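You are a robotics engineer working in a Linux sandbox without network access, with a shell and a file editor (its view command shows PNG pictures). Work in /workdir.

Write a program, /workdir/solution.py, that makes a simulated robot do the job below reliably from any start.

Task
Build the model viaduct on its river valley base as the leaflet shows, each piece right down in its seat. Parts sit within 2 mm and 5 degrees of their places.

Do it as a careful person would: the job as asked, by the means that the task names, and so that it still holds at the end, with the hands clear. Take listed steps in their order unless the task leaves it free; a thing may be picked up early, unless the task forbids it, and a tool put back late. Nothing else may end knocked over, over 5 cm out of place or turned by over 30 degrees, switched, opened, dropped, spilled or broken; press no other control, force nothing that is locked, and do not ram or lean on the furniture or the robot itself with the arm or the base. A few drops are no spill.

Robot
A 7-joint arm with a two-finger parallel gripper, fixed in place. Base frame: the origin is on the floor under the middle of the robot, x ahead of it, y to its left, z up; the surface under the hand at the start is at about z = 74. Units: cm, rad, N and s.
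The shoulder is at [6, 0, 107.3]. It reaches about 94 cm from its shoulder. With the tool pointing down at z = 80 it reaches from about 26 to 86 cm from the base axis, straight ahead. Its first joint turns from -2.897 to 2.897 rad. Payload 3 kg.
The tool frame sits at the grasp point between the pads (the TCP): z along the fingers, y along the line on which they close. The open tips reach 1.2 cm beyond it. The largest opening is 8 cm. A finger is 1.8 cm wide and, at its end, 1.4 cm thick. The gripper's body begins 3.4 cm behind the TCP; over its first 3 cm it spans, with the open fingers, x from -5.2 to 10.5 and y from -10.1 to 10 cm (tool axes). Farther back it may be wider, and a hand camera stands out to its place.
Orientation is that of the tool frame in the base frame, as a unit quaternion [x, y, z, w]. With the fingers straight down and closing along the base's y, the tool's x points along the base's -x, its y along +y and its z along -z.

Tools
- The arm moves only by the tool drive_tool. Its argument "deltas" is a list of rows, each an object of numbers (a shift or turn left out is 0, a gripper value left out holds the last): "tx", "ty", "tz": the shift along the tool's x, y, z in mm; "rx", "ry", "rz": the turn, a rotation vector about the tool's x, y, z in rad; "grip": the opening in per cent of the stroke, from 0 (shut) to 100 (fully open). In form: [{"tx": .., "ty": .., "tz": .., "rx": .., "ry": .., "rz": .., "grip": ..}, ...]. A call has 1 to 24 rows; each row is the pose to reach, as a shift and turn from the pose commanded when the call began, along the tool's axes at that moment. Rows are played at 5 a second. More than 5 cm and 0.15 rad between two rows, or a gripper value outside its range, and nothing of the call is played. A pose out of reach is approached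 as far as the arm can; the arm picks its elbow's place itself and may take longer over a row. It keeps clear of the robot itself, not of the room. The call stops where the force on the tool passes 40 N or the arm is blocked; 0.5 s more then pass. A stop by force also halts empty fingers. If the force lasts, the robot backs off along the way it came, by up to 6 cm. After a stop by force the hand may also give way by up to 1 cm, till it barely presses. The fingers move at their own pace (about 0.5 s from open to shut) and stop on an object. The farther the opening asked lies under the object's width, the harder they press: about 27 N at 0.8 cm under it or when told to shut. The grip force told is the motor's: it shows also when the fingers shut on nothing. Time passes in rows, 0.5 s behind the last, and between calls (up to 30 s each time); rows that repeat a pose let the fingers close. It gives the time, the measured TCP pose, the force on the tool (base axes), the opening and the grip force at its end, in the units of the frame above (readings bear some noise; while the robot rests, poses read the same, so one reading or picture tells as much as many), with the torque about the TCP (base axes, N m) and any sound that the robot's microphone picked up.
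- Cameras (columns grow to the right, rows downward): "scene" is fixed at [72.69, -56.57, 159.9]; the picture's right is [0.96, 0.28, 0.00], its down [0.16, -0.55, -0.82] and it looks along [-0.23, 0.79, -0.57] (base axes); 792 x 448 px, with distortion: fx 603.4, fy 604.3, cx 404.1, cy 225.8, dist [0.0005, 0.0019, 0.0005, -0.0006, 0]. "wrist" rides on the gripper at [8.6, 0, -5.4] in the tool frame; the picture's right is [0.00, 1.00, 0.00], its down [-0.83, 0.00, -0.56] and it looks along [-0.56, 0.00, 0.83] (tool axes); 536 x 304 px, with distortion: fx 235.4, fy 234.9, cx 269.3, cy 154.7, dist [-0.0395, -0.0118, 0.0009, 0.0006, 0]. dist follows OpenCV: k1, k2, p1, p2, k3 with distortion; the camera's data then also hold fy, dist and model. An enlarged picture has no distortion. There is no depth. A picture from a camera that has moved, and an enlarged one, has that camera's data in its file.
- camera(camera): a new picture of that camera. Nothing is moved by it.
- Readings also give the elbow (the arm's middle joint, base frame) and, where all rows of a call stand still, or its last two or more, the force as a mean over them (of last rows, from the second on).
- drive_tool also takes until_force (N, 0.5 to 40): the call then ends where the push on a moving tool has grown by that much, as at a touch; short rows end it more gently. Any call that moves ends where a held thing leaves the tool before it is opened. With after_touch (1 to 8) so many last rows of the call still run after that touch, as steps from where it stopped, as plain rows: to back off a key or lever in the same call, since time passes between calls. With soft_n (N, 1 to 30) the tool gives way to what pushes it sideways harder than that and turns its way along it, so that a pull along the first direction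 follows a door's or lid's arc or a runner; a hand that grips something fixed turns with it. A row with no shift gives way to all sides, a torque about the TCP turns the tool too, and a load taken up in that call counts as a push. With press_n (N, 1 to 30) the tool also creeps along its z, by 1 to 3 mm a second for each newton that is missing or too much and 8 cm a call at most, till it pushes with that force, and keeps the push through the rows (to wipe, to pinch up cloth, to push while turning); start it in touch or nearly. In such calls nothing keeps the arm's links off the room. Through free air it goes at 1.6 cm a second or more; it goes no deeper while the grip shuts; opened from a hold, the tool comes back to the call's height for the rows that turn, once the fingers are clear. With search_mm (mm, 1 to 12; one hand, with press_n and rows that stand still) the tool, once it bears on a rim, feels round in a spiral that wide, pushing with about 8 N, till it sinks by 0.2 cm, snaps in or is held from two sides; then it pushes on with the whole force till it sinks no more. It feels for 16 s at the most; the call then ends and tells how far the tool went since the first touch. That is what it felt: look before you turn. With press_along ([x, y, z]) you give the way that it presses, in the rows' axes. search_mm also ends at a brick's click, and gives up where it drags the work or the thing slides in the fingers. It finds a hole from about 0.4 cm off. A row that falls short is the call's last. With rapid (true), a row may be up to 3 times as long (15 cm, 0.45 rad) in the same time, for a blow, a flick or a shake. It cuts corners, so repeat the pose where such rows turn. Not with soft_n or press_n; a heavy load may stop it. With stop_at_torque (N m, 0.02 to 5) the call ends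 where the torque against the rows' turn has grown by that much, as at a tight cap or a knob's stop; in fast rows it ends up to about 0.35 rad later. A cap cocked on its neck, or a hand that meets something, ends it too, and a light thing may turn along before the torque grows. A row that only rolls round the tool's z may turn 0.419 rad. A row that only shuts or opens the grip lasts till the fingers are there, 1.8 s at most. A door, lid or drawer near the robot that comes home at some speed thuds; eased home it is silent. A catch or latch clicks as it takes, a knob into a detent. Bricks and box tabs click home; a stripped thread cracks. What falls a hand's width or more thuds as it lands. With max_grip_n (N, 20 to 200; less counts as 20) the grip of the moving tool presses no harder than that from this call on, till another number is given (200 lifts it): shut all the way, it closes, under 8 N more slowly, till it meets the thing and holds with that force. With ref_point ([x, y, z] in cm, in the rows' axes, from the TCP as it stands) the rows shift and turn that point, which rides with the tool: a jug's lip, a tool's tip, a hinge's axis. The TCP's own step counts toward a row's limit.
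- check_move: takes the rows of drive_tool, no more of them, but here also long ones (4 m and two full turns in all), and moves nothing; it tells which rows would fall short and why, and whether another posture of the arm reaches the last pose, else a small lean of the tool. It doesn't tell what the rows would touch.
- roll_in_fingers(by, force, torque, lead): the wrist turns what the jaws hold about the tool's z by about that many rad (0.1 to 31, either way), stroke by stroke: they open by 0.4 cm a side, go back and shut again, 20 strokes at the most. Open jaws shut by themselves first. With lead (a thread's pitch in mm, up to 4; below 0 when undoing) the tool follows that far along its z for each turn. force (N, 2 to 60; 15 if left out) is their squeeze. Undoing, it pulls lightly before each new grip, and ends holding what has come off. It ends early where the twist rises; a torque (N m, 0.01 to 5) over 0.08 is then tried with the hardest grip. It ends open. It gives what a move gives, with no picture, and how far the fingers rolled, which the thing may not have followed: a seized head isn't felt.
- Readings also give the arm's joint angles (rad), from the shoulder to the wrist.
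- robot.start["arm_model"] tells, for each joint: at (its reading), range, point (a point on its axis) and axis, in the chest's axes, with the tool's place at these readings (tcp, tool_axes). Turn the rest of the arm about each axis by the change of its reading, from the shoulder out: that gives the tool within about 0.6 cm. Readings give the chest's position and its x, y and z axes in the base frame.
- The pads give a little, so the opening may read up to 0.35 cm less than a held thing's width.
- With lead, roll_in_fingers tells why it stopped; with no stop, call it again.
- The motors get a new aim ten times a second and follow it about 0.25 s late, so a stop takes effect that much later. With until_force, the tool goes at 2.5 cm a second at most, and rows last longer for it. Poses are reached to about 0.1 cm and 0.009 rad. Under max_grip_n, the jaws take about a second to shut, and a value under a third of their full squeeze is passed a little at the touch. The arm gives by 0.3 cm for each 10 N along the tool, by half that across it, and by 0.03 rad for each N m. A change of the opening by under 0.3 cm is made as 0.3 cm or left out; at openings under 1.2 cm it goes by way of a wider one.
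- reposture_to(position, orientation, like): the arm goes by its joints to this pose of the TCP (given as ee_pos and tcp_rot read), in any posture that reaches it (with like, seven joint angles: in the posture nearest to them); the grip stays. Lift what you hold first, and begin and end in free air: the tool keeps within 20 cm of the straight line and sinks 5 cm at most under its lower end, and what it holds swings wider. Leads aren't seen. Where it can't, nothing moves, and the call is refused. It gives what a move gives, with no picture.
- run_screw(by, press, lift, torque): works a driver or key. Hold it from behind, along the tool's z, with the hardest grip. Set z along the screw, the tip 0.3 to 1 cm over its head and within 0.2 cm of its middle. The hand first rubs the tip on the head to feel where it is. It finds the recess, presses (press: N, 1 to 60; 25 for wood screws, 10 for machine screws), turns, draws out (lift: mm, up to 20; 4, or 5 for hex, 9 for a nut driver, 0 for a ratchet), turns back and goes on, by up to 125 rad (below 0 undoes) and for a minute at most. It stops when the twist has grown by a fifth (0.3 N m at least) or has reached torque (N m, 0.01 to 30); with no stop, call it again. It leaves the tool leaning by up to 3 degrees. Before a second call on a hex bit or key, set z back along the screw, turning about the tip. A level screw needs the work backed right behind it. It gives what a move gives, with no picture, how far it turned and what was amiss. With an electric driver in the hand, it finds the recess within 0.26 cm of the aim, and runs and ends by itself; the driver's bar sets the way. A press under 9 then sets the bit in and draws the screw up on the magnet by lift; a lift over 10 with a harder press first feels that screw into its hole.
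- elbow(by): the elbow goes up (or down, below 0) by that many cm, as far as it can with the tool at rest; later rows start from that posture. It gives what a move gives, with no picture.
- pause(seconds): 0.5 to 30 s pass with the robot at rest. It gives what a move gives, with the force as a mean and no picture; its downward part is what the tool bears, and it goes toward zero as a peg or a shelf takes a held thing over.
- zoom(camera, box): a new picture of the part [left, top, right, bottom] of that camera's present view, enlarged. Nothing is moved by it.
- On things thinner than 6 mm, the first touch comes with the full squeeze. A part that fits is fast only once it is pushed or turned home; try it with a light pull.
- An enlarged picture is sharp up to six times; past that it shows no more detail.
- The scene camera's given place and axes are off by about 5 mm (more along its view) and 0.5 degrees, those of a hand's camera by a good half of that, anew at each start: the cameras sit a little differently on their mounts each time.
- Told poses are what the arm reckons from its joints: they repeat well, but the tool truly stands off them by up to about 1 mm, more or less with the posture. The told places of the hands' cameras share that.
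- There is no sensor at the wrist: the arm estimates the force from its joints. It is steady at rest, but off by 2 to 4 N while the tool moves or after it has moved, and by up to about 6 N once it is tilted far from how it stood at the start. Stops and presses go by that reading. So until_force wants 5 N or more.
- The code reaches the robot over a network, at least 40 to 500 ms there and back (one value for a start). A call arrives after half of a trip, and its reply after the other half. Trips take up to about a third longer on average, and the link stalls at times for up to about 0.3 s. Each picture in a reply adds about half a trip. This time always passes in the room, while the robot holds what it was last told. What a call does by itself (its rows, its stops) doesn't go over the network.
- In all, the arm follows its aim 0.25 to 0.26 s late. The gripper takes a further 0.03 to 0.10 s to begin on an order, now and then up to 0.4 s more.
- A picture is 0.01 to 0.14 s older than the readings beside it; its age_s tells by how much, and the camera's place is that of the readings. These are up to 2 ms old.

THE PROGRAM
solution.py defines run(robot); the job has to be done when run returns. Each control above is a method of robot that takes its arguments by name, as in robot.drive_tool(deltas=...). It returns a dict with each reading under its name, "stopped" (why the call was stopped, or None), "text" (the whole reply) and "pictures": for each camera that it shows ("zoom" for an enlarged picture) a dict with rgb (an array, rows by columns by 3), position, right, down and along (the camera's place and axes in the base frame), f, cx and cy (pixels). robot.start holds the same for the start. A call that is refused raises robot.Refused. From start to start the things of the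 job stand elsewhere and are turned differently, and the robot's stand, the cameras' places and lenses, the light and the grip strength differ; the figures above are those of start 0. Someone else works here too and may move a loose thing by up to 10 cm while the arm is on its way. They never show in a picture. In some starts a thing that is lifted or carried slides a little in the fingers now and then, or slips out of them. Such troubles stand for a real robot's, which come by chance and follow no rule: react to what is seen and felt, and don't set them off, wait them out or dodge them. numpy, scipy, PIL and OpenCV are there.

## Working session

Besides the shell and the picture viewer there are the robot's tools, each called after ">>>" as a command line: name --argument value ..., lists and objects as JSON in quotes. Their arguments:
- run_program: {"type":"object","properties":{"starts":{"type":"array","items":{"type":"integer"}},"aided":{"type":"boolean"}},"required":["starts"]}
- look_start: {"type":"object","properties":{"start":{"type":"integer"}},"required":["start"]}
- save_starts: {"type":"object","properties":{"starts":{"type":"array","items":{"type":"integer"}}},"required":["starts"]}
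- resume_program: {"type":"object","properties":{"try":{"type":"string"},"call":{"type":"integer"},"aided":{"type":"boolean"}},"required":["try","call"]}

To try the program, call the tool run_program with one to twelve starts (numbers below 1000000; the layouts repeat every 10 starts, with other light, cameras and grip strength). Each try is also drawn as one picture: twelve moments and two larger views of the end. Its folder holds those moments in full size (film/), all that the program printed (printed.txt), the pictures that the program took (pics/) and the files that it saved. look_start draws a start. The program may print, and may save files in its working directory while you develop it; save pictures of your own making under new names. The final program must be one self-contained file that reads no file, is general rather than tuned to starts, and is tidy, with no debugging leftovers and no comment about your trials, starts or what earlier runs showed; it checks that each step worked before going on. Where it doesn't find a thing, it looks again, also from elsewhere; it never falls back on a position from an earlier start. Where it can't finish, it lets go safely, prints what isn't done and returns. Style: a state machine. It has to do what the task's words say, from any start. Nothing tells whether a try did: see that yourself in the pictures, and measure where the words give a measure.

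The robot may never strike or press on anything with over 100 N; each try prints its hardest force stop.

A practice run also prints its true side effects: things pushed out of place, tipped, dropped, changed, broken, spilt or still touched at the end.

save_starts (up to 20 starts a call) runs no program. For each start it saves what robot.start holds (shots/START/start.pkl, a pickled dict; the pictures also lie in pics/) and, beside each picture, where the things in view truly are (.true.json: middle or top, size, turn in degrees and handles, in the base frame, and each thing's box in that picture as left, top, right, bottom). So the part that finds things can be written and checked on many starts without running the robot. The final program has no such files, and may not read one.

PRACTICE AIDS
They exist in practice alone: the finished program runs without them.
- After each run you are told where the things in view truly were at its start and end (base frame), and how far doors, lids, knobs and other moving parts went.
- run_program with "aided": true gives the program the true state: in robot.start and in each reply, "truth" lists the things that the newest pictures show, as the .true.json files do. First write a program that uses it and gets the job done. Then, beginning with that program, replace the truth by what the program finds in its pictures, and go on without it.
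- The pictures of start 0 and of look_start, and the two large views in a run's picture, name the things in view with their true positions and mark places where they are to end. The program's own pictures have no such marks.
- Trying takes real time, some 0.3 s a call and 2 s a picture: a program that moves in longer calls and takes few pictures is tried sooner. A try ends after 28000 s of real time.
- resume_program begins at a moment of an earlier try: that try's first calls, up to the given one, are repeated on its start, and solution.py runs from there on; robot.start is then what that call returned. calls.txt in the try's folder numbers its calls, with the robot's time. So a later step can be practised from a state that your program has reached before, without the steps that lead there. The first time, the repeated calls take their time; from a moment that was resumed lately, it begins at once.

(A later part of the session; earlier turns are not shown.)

>>> run_program --starts '[44,46]'

```text
start 44: the program ran to its end; ended at 1022 s after 523 calls; force stops 0; side effects: none; picture: runs/021_start44/film.png
truly, at the start (base frame, cm): river valley base middle [45.0, 59.3, 76.2], turned -50.0 degrees; pier footing middle [52.2, 21.7, 76.1], turned -36.0 degrees; viaduct pier middle [59.9, 28.9, 77.6], turned -36.0 degrees; viaduct abutment middle [65.2, 37.4, 81.9], turned -36.0 degrees; pier footing middle [57.3, 18.1, 76.1], turned -36.0 degrees; viaduct pier middle [66.4, 24.2, 77.6], turned -36.0 degrees; viaduct abutment middle [72.6, 32.0, 81.9], turned -36.0 degrees; viaduct arch middle [0.8, 75.9, 77.9], turned -63.0 degrees; viaduct arch middle [10.1, 80.6, 77.9], turned -63.0 degrees; viaduct arch middle [19.3, 85.4,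 77.9], turned -63.0 degrees; ballasted track middle [28.1, 43.9, 75.2], turned -49.0 degrees; brick parapet middle [22.8, 57.8, 76.0], turned -49.0 degrees; brick parapet middle [32.0, 47.3, 76.0], turned -49.0 degrees; brick parapet middle [41.2, 36.7, 76.0], turned -49.0 degrees; brick parapet middle [25.5, 60.2, 76.0], turned -49.0 degrees; brick parapet middle [34.7, 49.6, 76.0], turned -49.0 degrees
truly, at the end (base frame, cm): river valley base middle [45.0, 59.4, 76.2], turned -50.0 degrees; pier footing middle [43.1, 64.8, 76.9], turned -50.0 degrees; viaduct pier middle [43.1, 64.8, 80.6], turned -50.0 degrees; viaduct abutment middle [57.7, 47.4, 84.9], turned -51.0 degrees; pier footing middle [50.0, 56.5, 76.9], turned -50.0 degrees; viaduct pier middle [50.0, 56.5, 80.6], turned -50.0 degrees; viaduct abutment middle [35.5, 73.9, 84.9], turned 130.0 degrees; viaduct arch middle [39.7, 69.0, 86.4], turned -50.0 degrees; viaduct arch middle [53.5, 52.4, 86.4], turned -50.0 degrees; viaduct arch middle [46.6, 60.7, 86.4], turned -50.0 degrees; ballasted track middle [46.6, 60.6, 90.3], turned -50.0 degrees; brick parapet middle [41.4, 70.4, 90.5], turned -50.0 degrees; brick parapet middle [48.4, 62.1, 90.5], turned -50.0 degrees; brick parapet middle [51.8, 50.9, 90.5], turned -50.0 degrees; brick parapet middle [55.3, 53.8, 90.5], turned -50.0 degrees; brick parapet middle [37.9, 67.5, 90.5], turned -50.0 degrees
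Trouble: the abutment does not go down into its seat.
The viaduct is built.
built 17 calls 523 clock 1022 real 1710 5:the abutment is not to be seen over its seat; 5:the abutment does not go down into its seat; 5:the abutment does not go down into its seat; 5:the abutment does not go down into its seat; 5:the abutment does not go down into its seat; 5:the abutment does not go down into its seat; 5:the abutment does not go down into its seat; 5:the abutment slipped out

start 46: the program ran to its end; ended at 758 s after 390 calls; force stops 0; side effects: none; picture: runs/021_start46/film.png
truly, at the start (base frame, cm): river valley base middle [44.6, 59.4, 76.2], turned -41.0 degrees; pier footing middle [49.9, 24.9, 76.1], turned -47.0 degrees; viaduct pier middle [58.8, 30.4, 77.6], turned -47.0 degrees; viaduct abutment middle [65.6, 37.8, 81.9], turned -47.0 degrees; pier footing middle [54.1, 20.3, 76.1], turned -47.0 degrees; viaduct pier middle [64.3, 24.5, 77.6], turned -47.0 degrees; viaduct abutment middle [71.9, 31.1, 81.9], turned -47.0 degrees; viaduct arch middle [6.7, 72.3, 77.9], turned -50.0 degrees; viaduct arch middle [14.6, 79.0, 77.9], turned -50.0 degrees; viaduct arch middle [22.6, 85.8, 77.9], turned -50.0 degrees; ballasted track middle [29.0, 43.1, 75.2], turned -45.0 degrees; brick parapet middle [22.8, 56.7, 76.0], turned -45.0 degrees; brick parapet middle [32.7, 46.8, 76.0], turned -45.0 degrees; brick parapet middle [42.6, 36.9, 76.0], turned -45.0 degrees; brick parapet middle [25.3, 59.3, 76.0], turned -45.0 degrees; brick parapet middle [35.2, 49.4, 76.0], turned -45.0 degrees
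truly, at the end (base frame, cm): river valley base middle [44.6, 59.5, 76.2], turned -41.0 degrees; pier footing middle [41.9, 64.6, 76.9], turned -41.0 degrees; viaduct pier middle [41.9, 64.6, 80.6], turned -41.0 degrees; viaduct abutment middle [32.9, 72.4, 84.9], turned 139.0 degrees; pier footing middle [50.0, 57.4, 76.9], turned -41.0 degrees; viaduct pier middle [50.0, 57.5, 80.6], turned -41.0 degrees; viaduct abutment middle [58.9, 49.5, 84.9], turned -42.0 degrees; viaduct arch middle [37.8, 68.1, 86.4], turned -41.0 degrees; viaduct arch middle [46.0, 61.0, 86.4], turned -41.0 degrees; viaduct arch middle [54.0, 53.9, 86.4], turned 139.0 degrees; ballasted track middle [46.0, 60.9, 90.3], turned -41.0 degrees; brick parapet middle [39.4, 69.8, 90.5], turned -41.0 degrees; brick parapet middle [47.5, 62.7, 90.5], turned -41.0 degrees; brick parapet middle [44.5, 59.3, 90.5], turned -41.0 degrees; brick parapet middle [55.5, 55.6, 90.5], turned 138.0 degrees; brick parapet middle [36.3, 66.4, 90.5], turned -41.0 degrees
The viaduct is built.
built 17 calls 390 clock 758 real 1204
```

```bash
cd /workdir; ls; ls dev; ls runs | tail -8; wc -l dev/*.py solution.py
```

```text
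__pycache__
dev
mont.py
old
pics
runs
shots
solution.py
start0
__pycache__
arm.py
ba.py
ba_state.pkl
bench.py
build.sh
builder.py
cfg.json
core.py
core_ba.py
devhook.py
dims.json
from.sh
hk_touch.py
kit.py
lg.py
mv.py
ortho.py
pmodel.py
sight.py
slides.py
sub.py
sv.py
tools.py
trailer.py
wire.py
019_start31
019_start32
019_start33
019_start34
019_start36
020_start34
021_start44
021_start46
   246 dev/arm.py
    57 dev/ba.py
   206 dev/bench.py
   530 dev/builder.py
   289 dev/core.py
   317 dev/core_ba.py
   102 dev/devhook.py
    19 dev/hk_touch.py
   206 dev/kit.py
    12 dev/lg.py
    28 dev/mv.py
    13 dev/ortho.py
    74 dev/pmodel.py
   309 dev/sight.py
    14 dev/slides.py
     5 dev/sub.py
    22 dev/sv.py
    41 dev/tools.py
     7 dev/trailer.py
    13 dev/wire.py
  1793 solution.py
  4303 total
```

```bash
cd /workdir; cat dev/builder.py
```

```text
# ---------------------------------------------------------------- the state machine

# Where the hand camera looks from, in the base's frame: the point looked at, camera yaw and lean in degrees.
STATIONS = [(-28, -6, 290, 0), (-14, -6, 345, 12), (0, -10, 270, -15), (14, -6, 195, 0),
            (34, -8, 230, 12), (34, -8, 310, 0)]

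# The ways in which a pose may be off, as shifts and turns, the likeliest first.
LYING = np.array([(0.3, 0.3, 0.06, 0.003, 0.003, 0.03), (1.2, 1.2, 0.06, 0.003, 0.003, 0.12)])
PROPPED = np.maximum(LYING, (0, 0, 0.2, 0.03, 0.03, 0))
STANDING = np.array([(0.12, 0.12, 0.08, 0.003, 0.003, 0.005), (0.5, 0.5, 0.08, 0.003, 0.003, 0.02)])
PUSHED_ASIDE = np.vstack([STANDING, (1.8, 1.8, 0.08, 0.003, 0.003, 0.075)])
SEATED = np.array([(0.15, 0.15, 0.2, 0.02, 0.02, 0.02), (0.6, 0.6, 0.8, 0.08, 0.08, 0.08)])
GRIPPED = np.array([(0.08, 0.07, 0.06, 0.012, 0.008, 0.012), (0.3, 0.07, 0.4, 0.012, 0.05, 0.012)])
HELD = np.array([(0.03, 0.05, 0.2, 0.012, 0.008, 0.012), (0.03, 0.05, 0.7, 0.012, 0.008, 0.012),
                 (0.06, 0.05, 0.1, 0.012, 0.06, 0.012), (0.6, 0.07, 1.5, 0.012, 0.12, 0.012)])
SHAKEN = np.vstack([(0.1, 0.05, 0.3, 0.012, 0.05, 0.012), HELD[[0, 3]]])

PUSH = 14.0
RUBS = (0.11, 0.22, 0.33)
RETRY_SHIFTS = 0.08 * np.array([(0, 0, 0), (0, 0, 0), (0, 1, 0), (0, -1, 0), (1, 0, 0), (-1, 0, 0)])


class Builder:
    """Each state is a method that does one thing, checks it and returns the state that follows."""

    def __init__(self, robot):
        self.arm = Arm(robot)
        self.cameras = Cameras(robot, self.arm)
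        self.bench = Bench(self.arm)
        self.job, self.carrying = None, False
        self.last_seen, self.searches = {}, 0
        self.surveyed = self.door_known = False
        self.setbacks, self.fresh_starts = Counter(), Counter()

    def run(self):
        state = self.find_base
        while state:
            state = self.advance(state)

    def advance(self, state):
        try:
            return state()
        except self.arm.robot.Refused as refusal:
            print(f"The robot refused: {refusal}")
            return None if state == self.give_up else self.start_afresh

    def setback(self, reason, limit, state):
        """Goes on with a state, unless the same thing has gone wrong too often for the present step."""
        key = reason, len(self.bench.built)
        self.setbacks[key] += 1
        if self.setbacks[key] <= limit:
            return state
        print(f"Trouble: {reason}.")
        return self.start_afresh

    def lose(self, part, reason, where=None):
        """Forgets a part, so that it is looked for round its last place or another point."""
        self.bench.loose.remove(part)
        self.last_seen[part.kind] = part.middle if where is None else where.copy()
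        self.carrying, self.searches = False, 0
        self.door_known &= part.kind is not HUT
        return self.setback(f"the {part.kind.name} {reason}", 5, self.seek)

    def slipped_out(self):
        return self.lose(self.job.part, "slipped out", self.arm.tool[:3, 3])

    # ---- moving

    def outline(self, tool):
        """Points on the hand and on what it carries, with the tool at a pose."""
        points = [PALM_SKIN, finger_skin(self.arm.gap)]
        if self.carrying:
            points.append(apply(self.job.held, self.job.part.kind.skin))
        return apply(tool, np.vstack(points))

    def above(self, tool, margin):
        obstacles = self.bench.others(self.job.part if self.carrying else None)
        return raised(tool, max(0.0, self.bench.headroom(self.outline(tool), obstacles, margin)))

    def rise_to(self, height):
        """Lifts the empty hand to at least a height over the table, and opens it."""
        arm = self.arm
        arm.move(arm.within_reach(raised(arm.aim, max(0.0, TABLE + height - arm.aim[2, 3]))))
        arm.set_opening(STROKE)

    def travel(self, goal, opening=None):
        """Up, across over everything that stands in between, and down to a pose."""
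        arm = self.arm
        height = max(self.above(place, 2.5)[2, 3] for place in [arm.aim] + arm.path(arm.aim, goal, 4.0))
        start, end = (arm.within_reach(raised(place, height - place[2, 3])) for place in (arm.aim, goal))
        return arm.follow(arm.path(arm.aim, start, 3.0) + arm.path(start, end, 4.5) + arm.path(end, goal, 3.0), opening)

    def target(self):
        job = self.job
        return job.goal if job.step is None else self.bench.base.pose @ job.goal

    def hover(self, height, aside=0.0):
        """The tool pose that holds the part over its goal, shifted along the viaduct by `aside`."""
        shift = (aside, 0, height) + RETRY_SHIFTS[self.job.tries % len(RETRY_SHIFTS)]
        return pose(self.bench.base.pose[:3, :3] @ shift) @ self.target() @ inverse(self.job.held)

    def dropped(self):
        return not self.arm.holds(self.job.grip.width)

    # ---- looking

    def pictures_of(self, points):
        return [self.cameras.look("wrist"), self.cameras.look("wrist", points)]

    def tour(self, tools):
        """Pictures of the hand camera from some poses, taken in the handier order."""
        if offset(tools[-1], self.arm.tool) < offset(tools[0], self.arm.tool):
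            tools = tools[::-1]
        views = []
        for tool in tools:
            self.travel(self.above(tool, 2.5))
            views.append(self.cameras.look("wrist"))
        return views

    def close_look(self, points, camera_yaw):
        """Pictures of some points, slantwise from one side."""
        views = self.tour([self.cameras.aimed(points.mean(axis=0), camera_yaw, 0.2, 6)])
        return views + [self.cameras.look("wrist", points)]

    def refit_part(self, views, part, frame=None, scale=1.0):
        level = part.up[2] > 0.9997
        frame = flat_pose(*part.middle, yaw_of(part.pose)) if frame is None else frame
        found = refit(views, [part], self.bench.things, frame, (LYING if level else PROPPED) * scale)
        if found and not level:
            self.bench.bed(part)
        return found

    def refit_model(self, views, frame, priors=STANDING):
        return refit(views, self.bench.model, self.bench.things, frame, priors)

    def calibrate(self, views):
        self.cameras.correct("wrist", calibrate(views, self.bench.things, self.cameras.correction["wrist"]))

    # ---- taking stock

    def find_base(self):
        arm, bench = self.arm, self.bench
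        spots = spots_in(flat_pose(*arm.shoulder[:2], TABLE), 176, 176, 1.5)
        spots = spots[np.abs(np.linalg.norm(spots[:, :2] - arm.shoulder[:2], axis=1) - 60) < 28]
        for camera in ("scene", "wrist"):
            for base in search([self.cameras.look(camera)], BASE, [], {"table": spots}):
                bench.base = base
                bench.lay_flat(base.pose)
                return self.survey
        return self.setback("the base is not to be seen", 4, self.look_round)

    def look_round(self):
        """Swings the hand aside, high over the table, which gives both cameras a new view."""
        arm, tries = self.arm, sum(self.setbacks.values())
        self.rise_to(36)
        bearing = np.arctan2(*(arm.aim[:2, 3] - arm.shoulder[:2])[::-1]) + 0.35 * tries * (-1) ** tries
        place = np.r_[arm.shoulder[:2] + 48 * np.array([np.cos(bearing), np.sin(bearing)]), TABLE + 36]
        arm.move(pose(place, tool_axes(bearing + np.pi)))
        return self.find_base

    def survey(self):
        """Finds the base exactly, then the trays and the pieces on them."""
        bench, height = self.bench, 24 + 3 * self.fresh_starts[len(self.bench.built)]
        self.rise_to(height)
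        bench.trays, bench.loose = [], []
        origin = bench.base.pose
        views = self.tour([self.cameras.aimed(apply(origin, (x, y, 0)), yaw_of(origin) + np.radians(yaw),
                                              np.radians(lean), height) for x, y, yaw, lean in STATIONS])
        locate(views, bench.model, [], origin, STANDING[0] * (7, 7, 3, 1, 1, 5))
        bench.lay_flat(bench.base.pose)
        self.calibrate(views)
        if not self.refit_model(views, origin):
            self.cameras.correction["wrist"] = np.eye(4)
            return self.setback("the base is not to be seen", 4, self.look_round)
        spots = spots_in(bench.base.pose @ flat_pose(0, -8, 0), 110, 50, 1.5)
        for tray_kind, kinds in TRAYS.items():
            best = []
            guesses = search(views, tray_kind, bench.things, {"table": spots}, 3, least=0.2)
            for tray, end in product(guesses, tray_kind.ends):
                best = max(best, self.search_tray(views, Part(tray_kind, tray.pose @ end)), key=len)
                if len(best) > sum(map(bench.missing, kinds)):
                    break
            if best:
                bench.trays.append(best[0])
                bench.loose += best[1:]
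                self.last_seen = {kind: best[0].middle for kind in kinds} | self.last_seen
                spots = spots[best[0].distance(spots, 6.0) > 5]
        self.calibrate(views)
        self.surveyed, self.door_known, self.searches = True, False, 0
        return self.select

    def search_tray(self, views, tray):
        """The tray, followed by the pieces that stand square on it."""
        found = [tray]
        for kind in filter(self.bench.missing, TRAYS[tray.kind]):
            if kind is PARAPET:
                spots = apply(tray.pose, [(x, y, TRAY) for x, y in HOLDERS])
            else:
                spots = spots_in(raised(tray.pose, TRAY), *tray.shape.high[:2] * 2, kind.grain)
            yaws = yaw_of(tray.pose) + np.arange(2 if kind.reversible else 4) * np.pi / 2
            found += search(views, kind, self.bench.things + found, {"wood": spots}, self.bench.missing(kind), yaws)
        return found

    def seek(self):
        """Looks for missing pieces, in whatever way they lie, in widening circles and from new sides."""
        arm, bench, step = self.arm, self.bench, self.bench.next_step
        radius, height = 14 + 7 * self.searches, 21 + 3 * self.searches
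        middle = np.r_[self.last_seen.get(next(filter(bench.missing, PIECES)), bench.base.middle)[:2], TABLE + 1]
        inward = np.arctan2(*(arm.shoulder - middle)[1::-1])
        sides = (-55, 45, 135) if self.searches % 2 == 0 else (-85, 0, 95, 170)
        self.rise_to(height)
        views = self.tour([self.cameras.aimed(middle, inward - np.radians(side), 0.0, height) for side in sides])
        for part in list(bench.loose):
            if in_sight(views, part, bench.things) and not self.refit_part(views, part):
                bench.loose.remove(part)
                self.last_seen[part.kind] = part.middle
        guess = Part(LEAFLET[step][0], bench.seat(step))
        if bench.missing(guess.kind) and refit(views, [guess], bench.things, guess.pose, SEATED, SEEN):
            bench.loose.append(guess)
            if offset(guess.pose, bench.seat(step), guess.shape.hull) < 0.25:
                bench.enter(guess, step)
        for kind in filter(bench.missing, PIECES):
            ground = bench.ground(middle, radius, kind.grain)
            for part in search(views, kind, bench.things, ground, bench.missing(kind),
                               rests=range(len(kind.rests)), tilt=0.05):
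                bench.bed(part)
                bench.loose.append(part)
        self.searches += 1
        return self.select

    def look_at_door(self):
        """Tells the hut's front from its back."""
        hut = next(part for part in self.bench.loose if part.kind is HUT)
        if apply(inverse(hut.pose), self.arm.shoulder)[1] < 0:
            hut.pose = hut.pose @ HALF_TURN
        views = self.close_look(hut.corners, yaw_of(hut.pose) + np.pi / 2)
        if not self.refit_part(views, hut):
            return self.lose(hut, "is not where it was")
        door, wall = brightness(views[-1], apply(hut.pose @ HALF_TURN, DOOR_AND_WALL))
        if door > wall + 0.3:
            hut.pose = hut.pose @ HALF_TURN
        self.door_known = True
        return self.select

    # ---- taking a piece

    def select(self):
        bench, step = self.bench, self.bench.next_step
        if not self.surveyed:
            return self.find_base if self.fresh_starts[len(bench.built)] <= 2 else self.give_up
        if step is None:
            return self.last_look
        if self.searches < 3 and any(map(bench.missing, PIECES)):
            return self.seek
        kind = LEAFLET[step][0]
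        if kind is HUT and not self.door_known and any(part.lie == 0 for part in bench.loose):
            return self.look_at_door
        self.job = bench.plan(step)
        if not self.job:
            return self.setback(f"no {kind.name} can be taken", 0, self.select)
        return self.look_at_end if self.job.part.kind is TRACK else self.approach

    def look_at_end(self):
        """Finds where the long track lies lengthwise."""
        part = self.job.part
        tool = part.pose @ self.job.grip.tool
        views = self.tour([self.above(raised(tool @ pose((17, 0, 0)), 7), 2.5)])
        end = pose(apply(tool, (19, 0, 0)), part.pose[:3, :3])
        if not self.refit_part(views, part, end, (3, 1, 1, 1, 0.3, 0.3)):
            return self.lose(part, "is not where it was")
        return self.approach

    def approach(self):
        """Hovers over the part and looks whether it lies where it is thought to."""
        job, part = self.job, self.job.part
        for _ in range(2):
            aim = part.in_jaws(job.grip) @ job.grip.tool
            self.travel(self.above(aim, 1.8), job.taking)
            if not self.refit_part([self.cameras.look("wrist", part.corners, 2.0)], part):
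                return self.lose(part, "is not where it was")
            if offset(part.in_jaws(job.grip) @ job.grip.tool, aim) < 0.6:
                return self.grasp
        return self.setback("the part keeps moving", 4, self.select)

    def grasp(self):
        arm, job, part = self.arm, self.job, self.job.part
        aim = part.in_jaws(job.grip) @ job.grip.tool
        over = raised(aim, arm.aim[2, 3] - aim[2, 3] - 0.5)
        arm.follow(arm.path(arm.aim, over, 0.5) + arm.path(over, aim, 0.65), until_force=8)
        if offset(arm.tool, aim) < 0.35:
            if arm.stopped:
                arm.slide(UP * 0.2)
            arm.set_opening(0)
            if not self.dropped():
                # The jaws centre and square the part, so only a miss within their plane remains.
                miss = pose_twist(inverse(arm.tool) @ aim) * (1, 0, 1, 0, 1, 0)
                job.gripped = job.held = twist_pose(miss) @ inverse(job.grip.tool)
                self.carrying = True
                self.measure_held([self.cameras.look("wrist", part.corners)], GRIPPED)
                return self.carry
            arm.set_opening(job.taking)
        arm.move(self.above(arm.aim, 1.8), 1.5)
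        return self.setback(f"the {part.kind.name} could not be gripped", 3, self.approach)

    def carry(self):
        arm = self.arm
        arrived = arm.slide(UP * 1.5, 0.7) and self.travel(self.above(self.hover(0), 1.0))
        if self.dropped():
            return self.slipped_out()
        if not arrived:
            return self.setback("the way is blocked", 2, self.carry)
        return self.set_down if self.job.step is None else self.align

    def measure_held(self, views, priors=HELD):
        arm, job = self.arm, self.job
        job.part.pose = arm.tool @ job.gripped
        found = refit(views, [job.part], self.bench.things, arm.tool, priors, 0.35)
        job.held = inverse(arm.tool) @ job.part.pose
        if priors is not HELD or offset(job.held, job.gripped) > 0.2:
            job.gripped = job.held
        return found

    # ---- putting it down

    def lower(self, height, aside, step, force, **options):
        """Sets the part over its goal (with `aside` None: leaves it as it is), then goes straight down to a height."""
        arm, held = self.arm, self.job.held
        goal, now = (self.hover(height, aside or 0) @ held)[:3, 3], (arm.tool @ held)[:3, 3]
        shift = (goal - now) * (UP if aside is None else 1) + (arm.tool - arm.aim)[:3, 3]
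        over = pose(shift * (1, 1, 0) - UP * 0.15) @ arm.aim
        return arm.follow([over] + arm.path(over, pose(shift) @ arm.aim, step), until_force=force, **options)

    def set_down(self):
        """Stands the part on a tray."""
        if self.measure_held([self.cameras.look("wrist")]):
            self.arm.move(self.above(self.hover(0), 1.0), 0.5, until_force=8)
        self.lower(0.3, 0, 0.6, 8) and self.lower(-0.8, None, 0.15, 6)
        return self.slipped_out() if self.dropped() else self.release

    def measure(self):
        """Finds the held part and the model in the same pictures, so that the camera's errors cancel."""
        arm, job = self.arm, self.job
        job.part.pose = arm.tool @ job.held
        views = self.pictures_of(np.vstack([job.part.corners, apply(self.target(), job.part.shape.hull)]))
        return self.refit_model(views, self.target()) & self.measure_held(views)

    def straighten(self, height, aside):
        """Corrects the hand till the part hangs true over its goal."""
        arm, job = self.arm, self.job
        for _ in range(6):
            aim = self.hover(height, aside)
            askew = pose(job.part.pose[:3, 3], self.target()[:3, :3])
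            if (offset(aim @ job.held, job.part.pose, job.part.shape.hull, 2) < 0.3
                    and offset(askew, job.part.pose, job.part.shape.hull) < 0.2
                    and offset(askew, job.part.pose, job.part.kind.foot, 2) < 0.055 + job.part.shape.radius / 300):
                break
            if not arm.nudge(aim, self.bench.base.pose[:3, 0]):
                return False
            self.measure()
        return True

    def descend(self, height, aside):
        """Lowers the part freely to a height, measures it there and straightens it."""
        if not self.lower(height, aside, 0.45, 7):
            return False
        self.measure()
        return self.straighten(height, 0)

    def feel(self, height):
        """Lowers the part just into a narrow place. If it bears on the rim, rubs it lengthwise till it drops in."""
        arm = self.arm
        if not self.lower(height, 0, 0.25, 10, touching=True):
            return False
        start, sides = arm.aim, self.bench.neighbours(self.job.step)[0]
        away = self.bench.base.pose[:3, 0] * (-sum(sides) or 1)
        for way in (away, -away):
            for shift in RUBS:
                if arm.tool[2, 3] - start[2, 3] < 0.15:
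                    return True
                if (arm.aim - arm.tool)[:3, 3] @ way > 0.2:
                    break
                if not arm.move(pose(way * shift) @ start, 0.11, until_force=10, touching=True):
                    return False
        return arm.tool[2, 3] - start[2, 3] < 0.15

    def align(self):
        """Brings the part down to just over the first narrow place: a gap between two neighbours, or its seat."""
        bench, job = self.bench, self.job
        bench.lay_flat(bench.base.pose)
        if not self.measure():
            return self.setback(f"the {job.part.kind.name} is not to be seen over its seat", 3, self.look_aside)
        sides, top = bench.neighbours(job.step)
        between, aside = len(sides) == 2, -0.2 * sum(sides)
        if (self.straighten(job.part.pose[2, 3] - self.target()[2, 3], aside)
                and self.descend(top + 0.4 if between else job.part.kind.entry + 0.6, aside)):
            return self.pass_between if between else self.insert
        return self.back_off

    def pass_between(self):
        top = self.bench.neighbours(self.job.step)[1]
        passed = self.feel(top - 0.32) and self.descend(self.job.part.kind.entry + 0.6, None)
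        return self.insert if passed else self.back_off

    def insert(self):
        """Pushes the part home. A parapet would turn in the fingers on the rim, so it is always felt in first."""
        job = self.job
        if job.part.kind is not PARAPET and job.tries % 2 == 0:
            self.lower(-0.8, 0, 0.2, PUSH)
        elif self.feel(job.part.kind.entry - 0.35):
            self.lower(-0.8, None, 0.2, PUSH)
        home = (self.arm.tool @ job.held)[2, 3] - self.target()[2, 3] < 0.2
        return self.release if home or self.dropped() else self.back_off

    def back_off(self):
        self.arm.move(self.above(self.arm.aim, 1.0), 1.0)
        if self.dropped():
            return self.slipped_out()
        self.job.tries += 1
        return self.setback(f"the {self.job.part.kind.name} does not go down into its seat", 5, self.look_aside)

    def look_aside(self):
        """Looks at the model and the held part from in front of the viaduct."""
        self.travel(raised(pose(-7 * self.bench.base.pose[:3, 1]) @ self.arm.aim, 1))
        if self.dropped():
            return self.slipped_out()
        self.job.part.pose = self.arm.tool @ self.job.held
        views = self.pictures_of(self.job.part.corners)
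        self.refit_model(views, self.target(), PUSHED_ASIDE)
        self.measure_held(views, SHAKEN)
        return self.carry

    def release(self):
        arm, job = self.arm, self.job
        job.part.pose = self.target()
        job.part.stopovers += job.step is None
        arm.set_opening(job.leaving)
        self.carrying = False
        over = self.above(arm.aim, 1.8)
        aside = pose(-4 * self.bench.base.pose[:3, 1] * (job.part.kind is PARAPET and job.step is not None)) @ over
        arm.follow(arm.path(arm.aim, over, 1.5) + arm.path(over, self.above(aside, 1.8), 2.5))
        return self.verify

    # ---- checking

    def seat_gap(self, views, part, step, patch):
        """How far a patch of a part is from its place in the model; infinite if the part is not to be seen there."""
        bench = self.bench
        bench.lay_flat(bench.base.pose)
        part.pose = bench.seat(step)
        self.refit_model(views, part.pose @ pose(patch.mean(axis=0)))
        part.pose = bench.seat(step)
        if not refit(views, [part], bench.things, part.pose @ pose(patch.mean(axis=0)), SEATED, 0.35):
            return np.inf
        return offset(part.pose, bench.seat(step), patch)

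    def check_seat(self, part, step, views):
        """Enters a part as built if it sits in its seat, looking again from elsewhere while in doubt.

        Gives None in that case, else the state that mends it. The long track is checked at each end."""
        skin, front = part.kind.skin, yaw_of(self.bench.base.pose) - np.pi / 2
        patches = [skin[skin[:, 2] > skin[:, 2].max() - 7]]
        if part.kind is TRACK:
            patches, views = [skin[skin[:, 0] * side > 10] for side in SIDES], None
        for patch in patches:
            points, gaps = apply(self.bench.seat(step), patch), []
            for look in chain([views] if views else [], (self.close_look(points, front + by) for by in (0, 0.7))):
                gaps.append((self.seat_gap(look, part, step, patch), part.pose))
                if gaps[-1][0] < 0.25:
                    break
            else:
                for _, part.pose in cheapest_first(gaps)[:1]:
                    return self.setback(f"the {part.kind.name} is not seated", 3, self.select)
                return self.lose(part, "has left its seat")
        self.bench.enter(part, step)
        return None

    def verify(self):
        job = self.job
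        views = None if job.part.kind is TRACK and job.step else self.pictures_of(job.part.corners)
        if job.step is not None:
            return self.check_seat(job.part, job.step, views) or self.select
        return self.select if self.refit_part(views, job.part) else self.lose(job.part, "has moved")

    def last_look(self):
        """Makes sure that the pieces which nothing holds down are still in their seats."""
        bench = self.bench
        for x in (-SPAN, 0, SPAN):
            steps = [step for step, (kind, seat) in enumerate(LEAFLET) if kind is PARAPET and seat[0, 3] == x]
            views = self.close_look(np.vstack([bench.built[step].corners for step in steps]),
                                    yaw_of(bench.base.pose) - np.pi / 2)
            for step in steps:
                bench.loose.append(bench.built.pop(step))
                mend = self.check_seat(bench.loose[-1], step, views)
                if mend:
                    return mend
        self.rise_to(30)
        print("The viaduct is built.")
        return None

    # ---- when all else fails

    def start_afresh(self):
        """Puts down what the hand holds, and has stock taken anew."""
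        job, done = self.job, len(self.bench.built)
        self.fresh_starts[done] += 1
        self.setbacks.clear()
        self.surveyed = False
        if not self.carrying:
            return self.select
        if self.fresh_starts[done] > 3:
            return self.give_up
        job.part.pose = job.origin
        back = self.bench.placing(job.part, [(0, job.grip, job.taking)], job.part.lie, [job.grip])
        job.step, job.goal, job.tries = None, back.goal if back else job.origin, 0
        return self.carry

    def give_up(self):
        undone = Counter(kind.name for step, (kind, _) in enumerate(LEAFLET) if step not in self.bench.built)
        print("Not done:", ", ".join(f"{count} x {name}" for name, count in undone.items()))
        if self.carrying:
            self.arm.slide(UP * (TABLE - self.arm.aim[2, 3]), 0.4, until_force=8)
            self.arm.set_opening(self.job.taking)
        self.rise_to(30)
        return None


def run(robot):
    Builder(robot).run()
```

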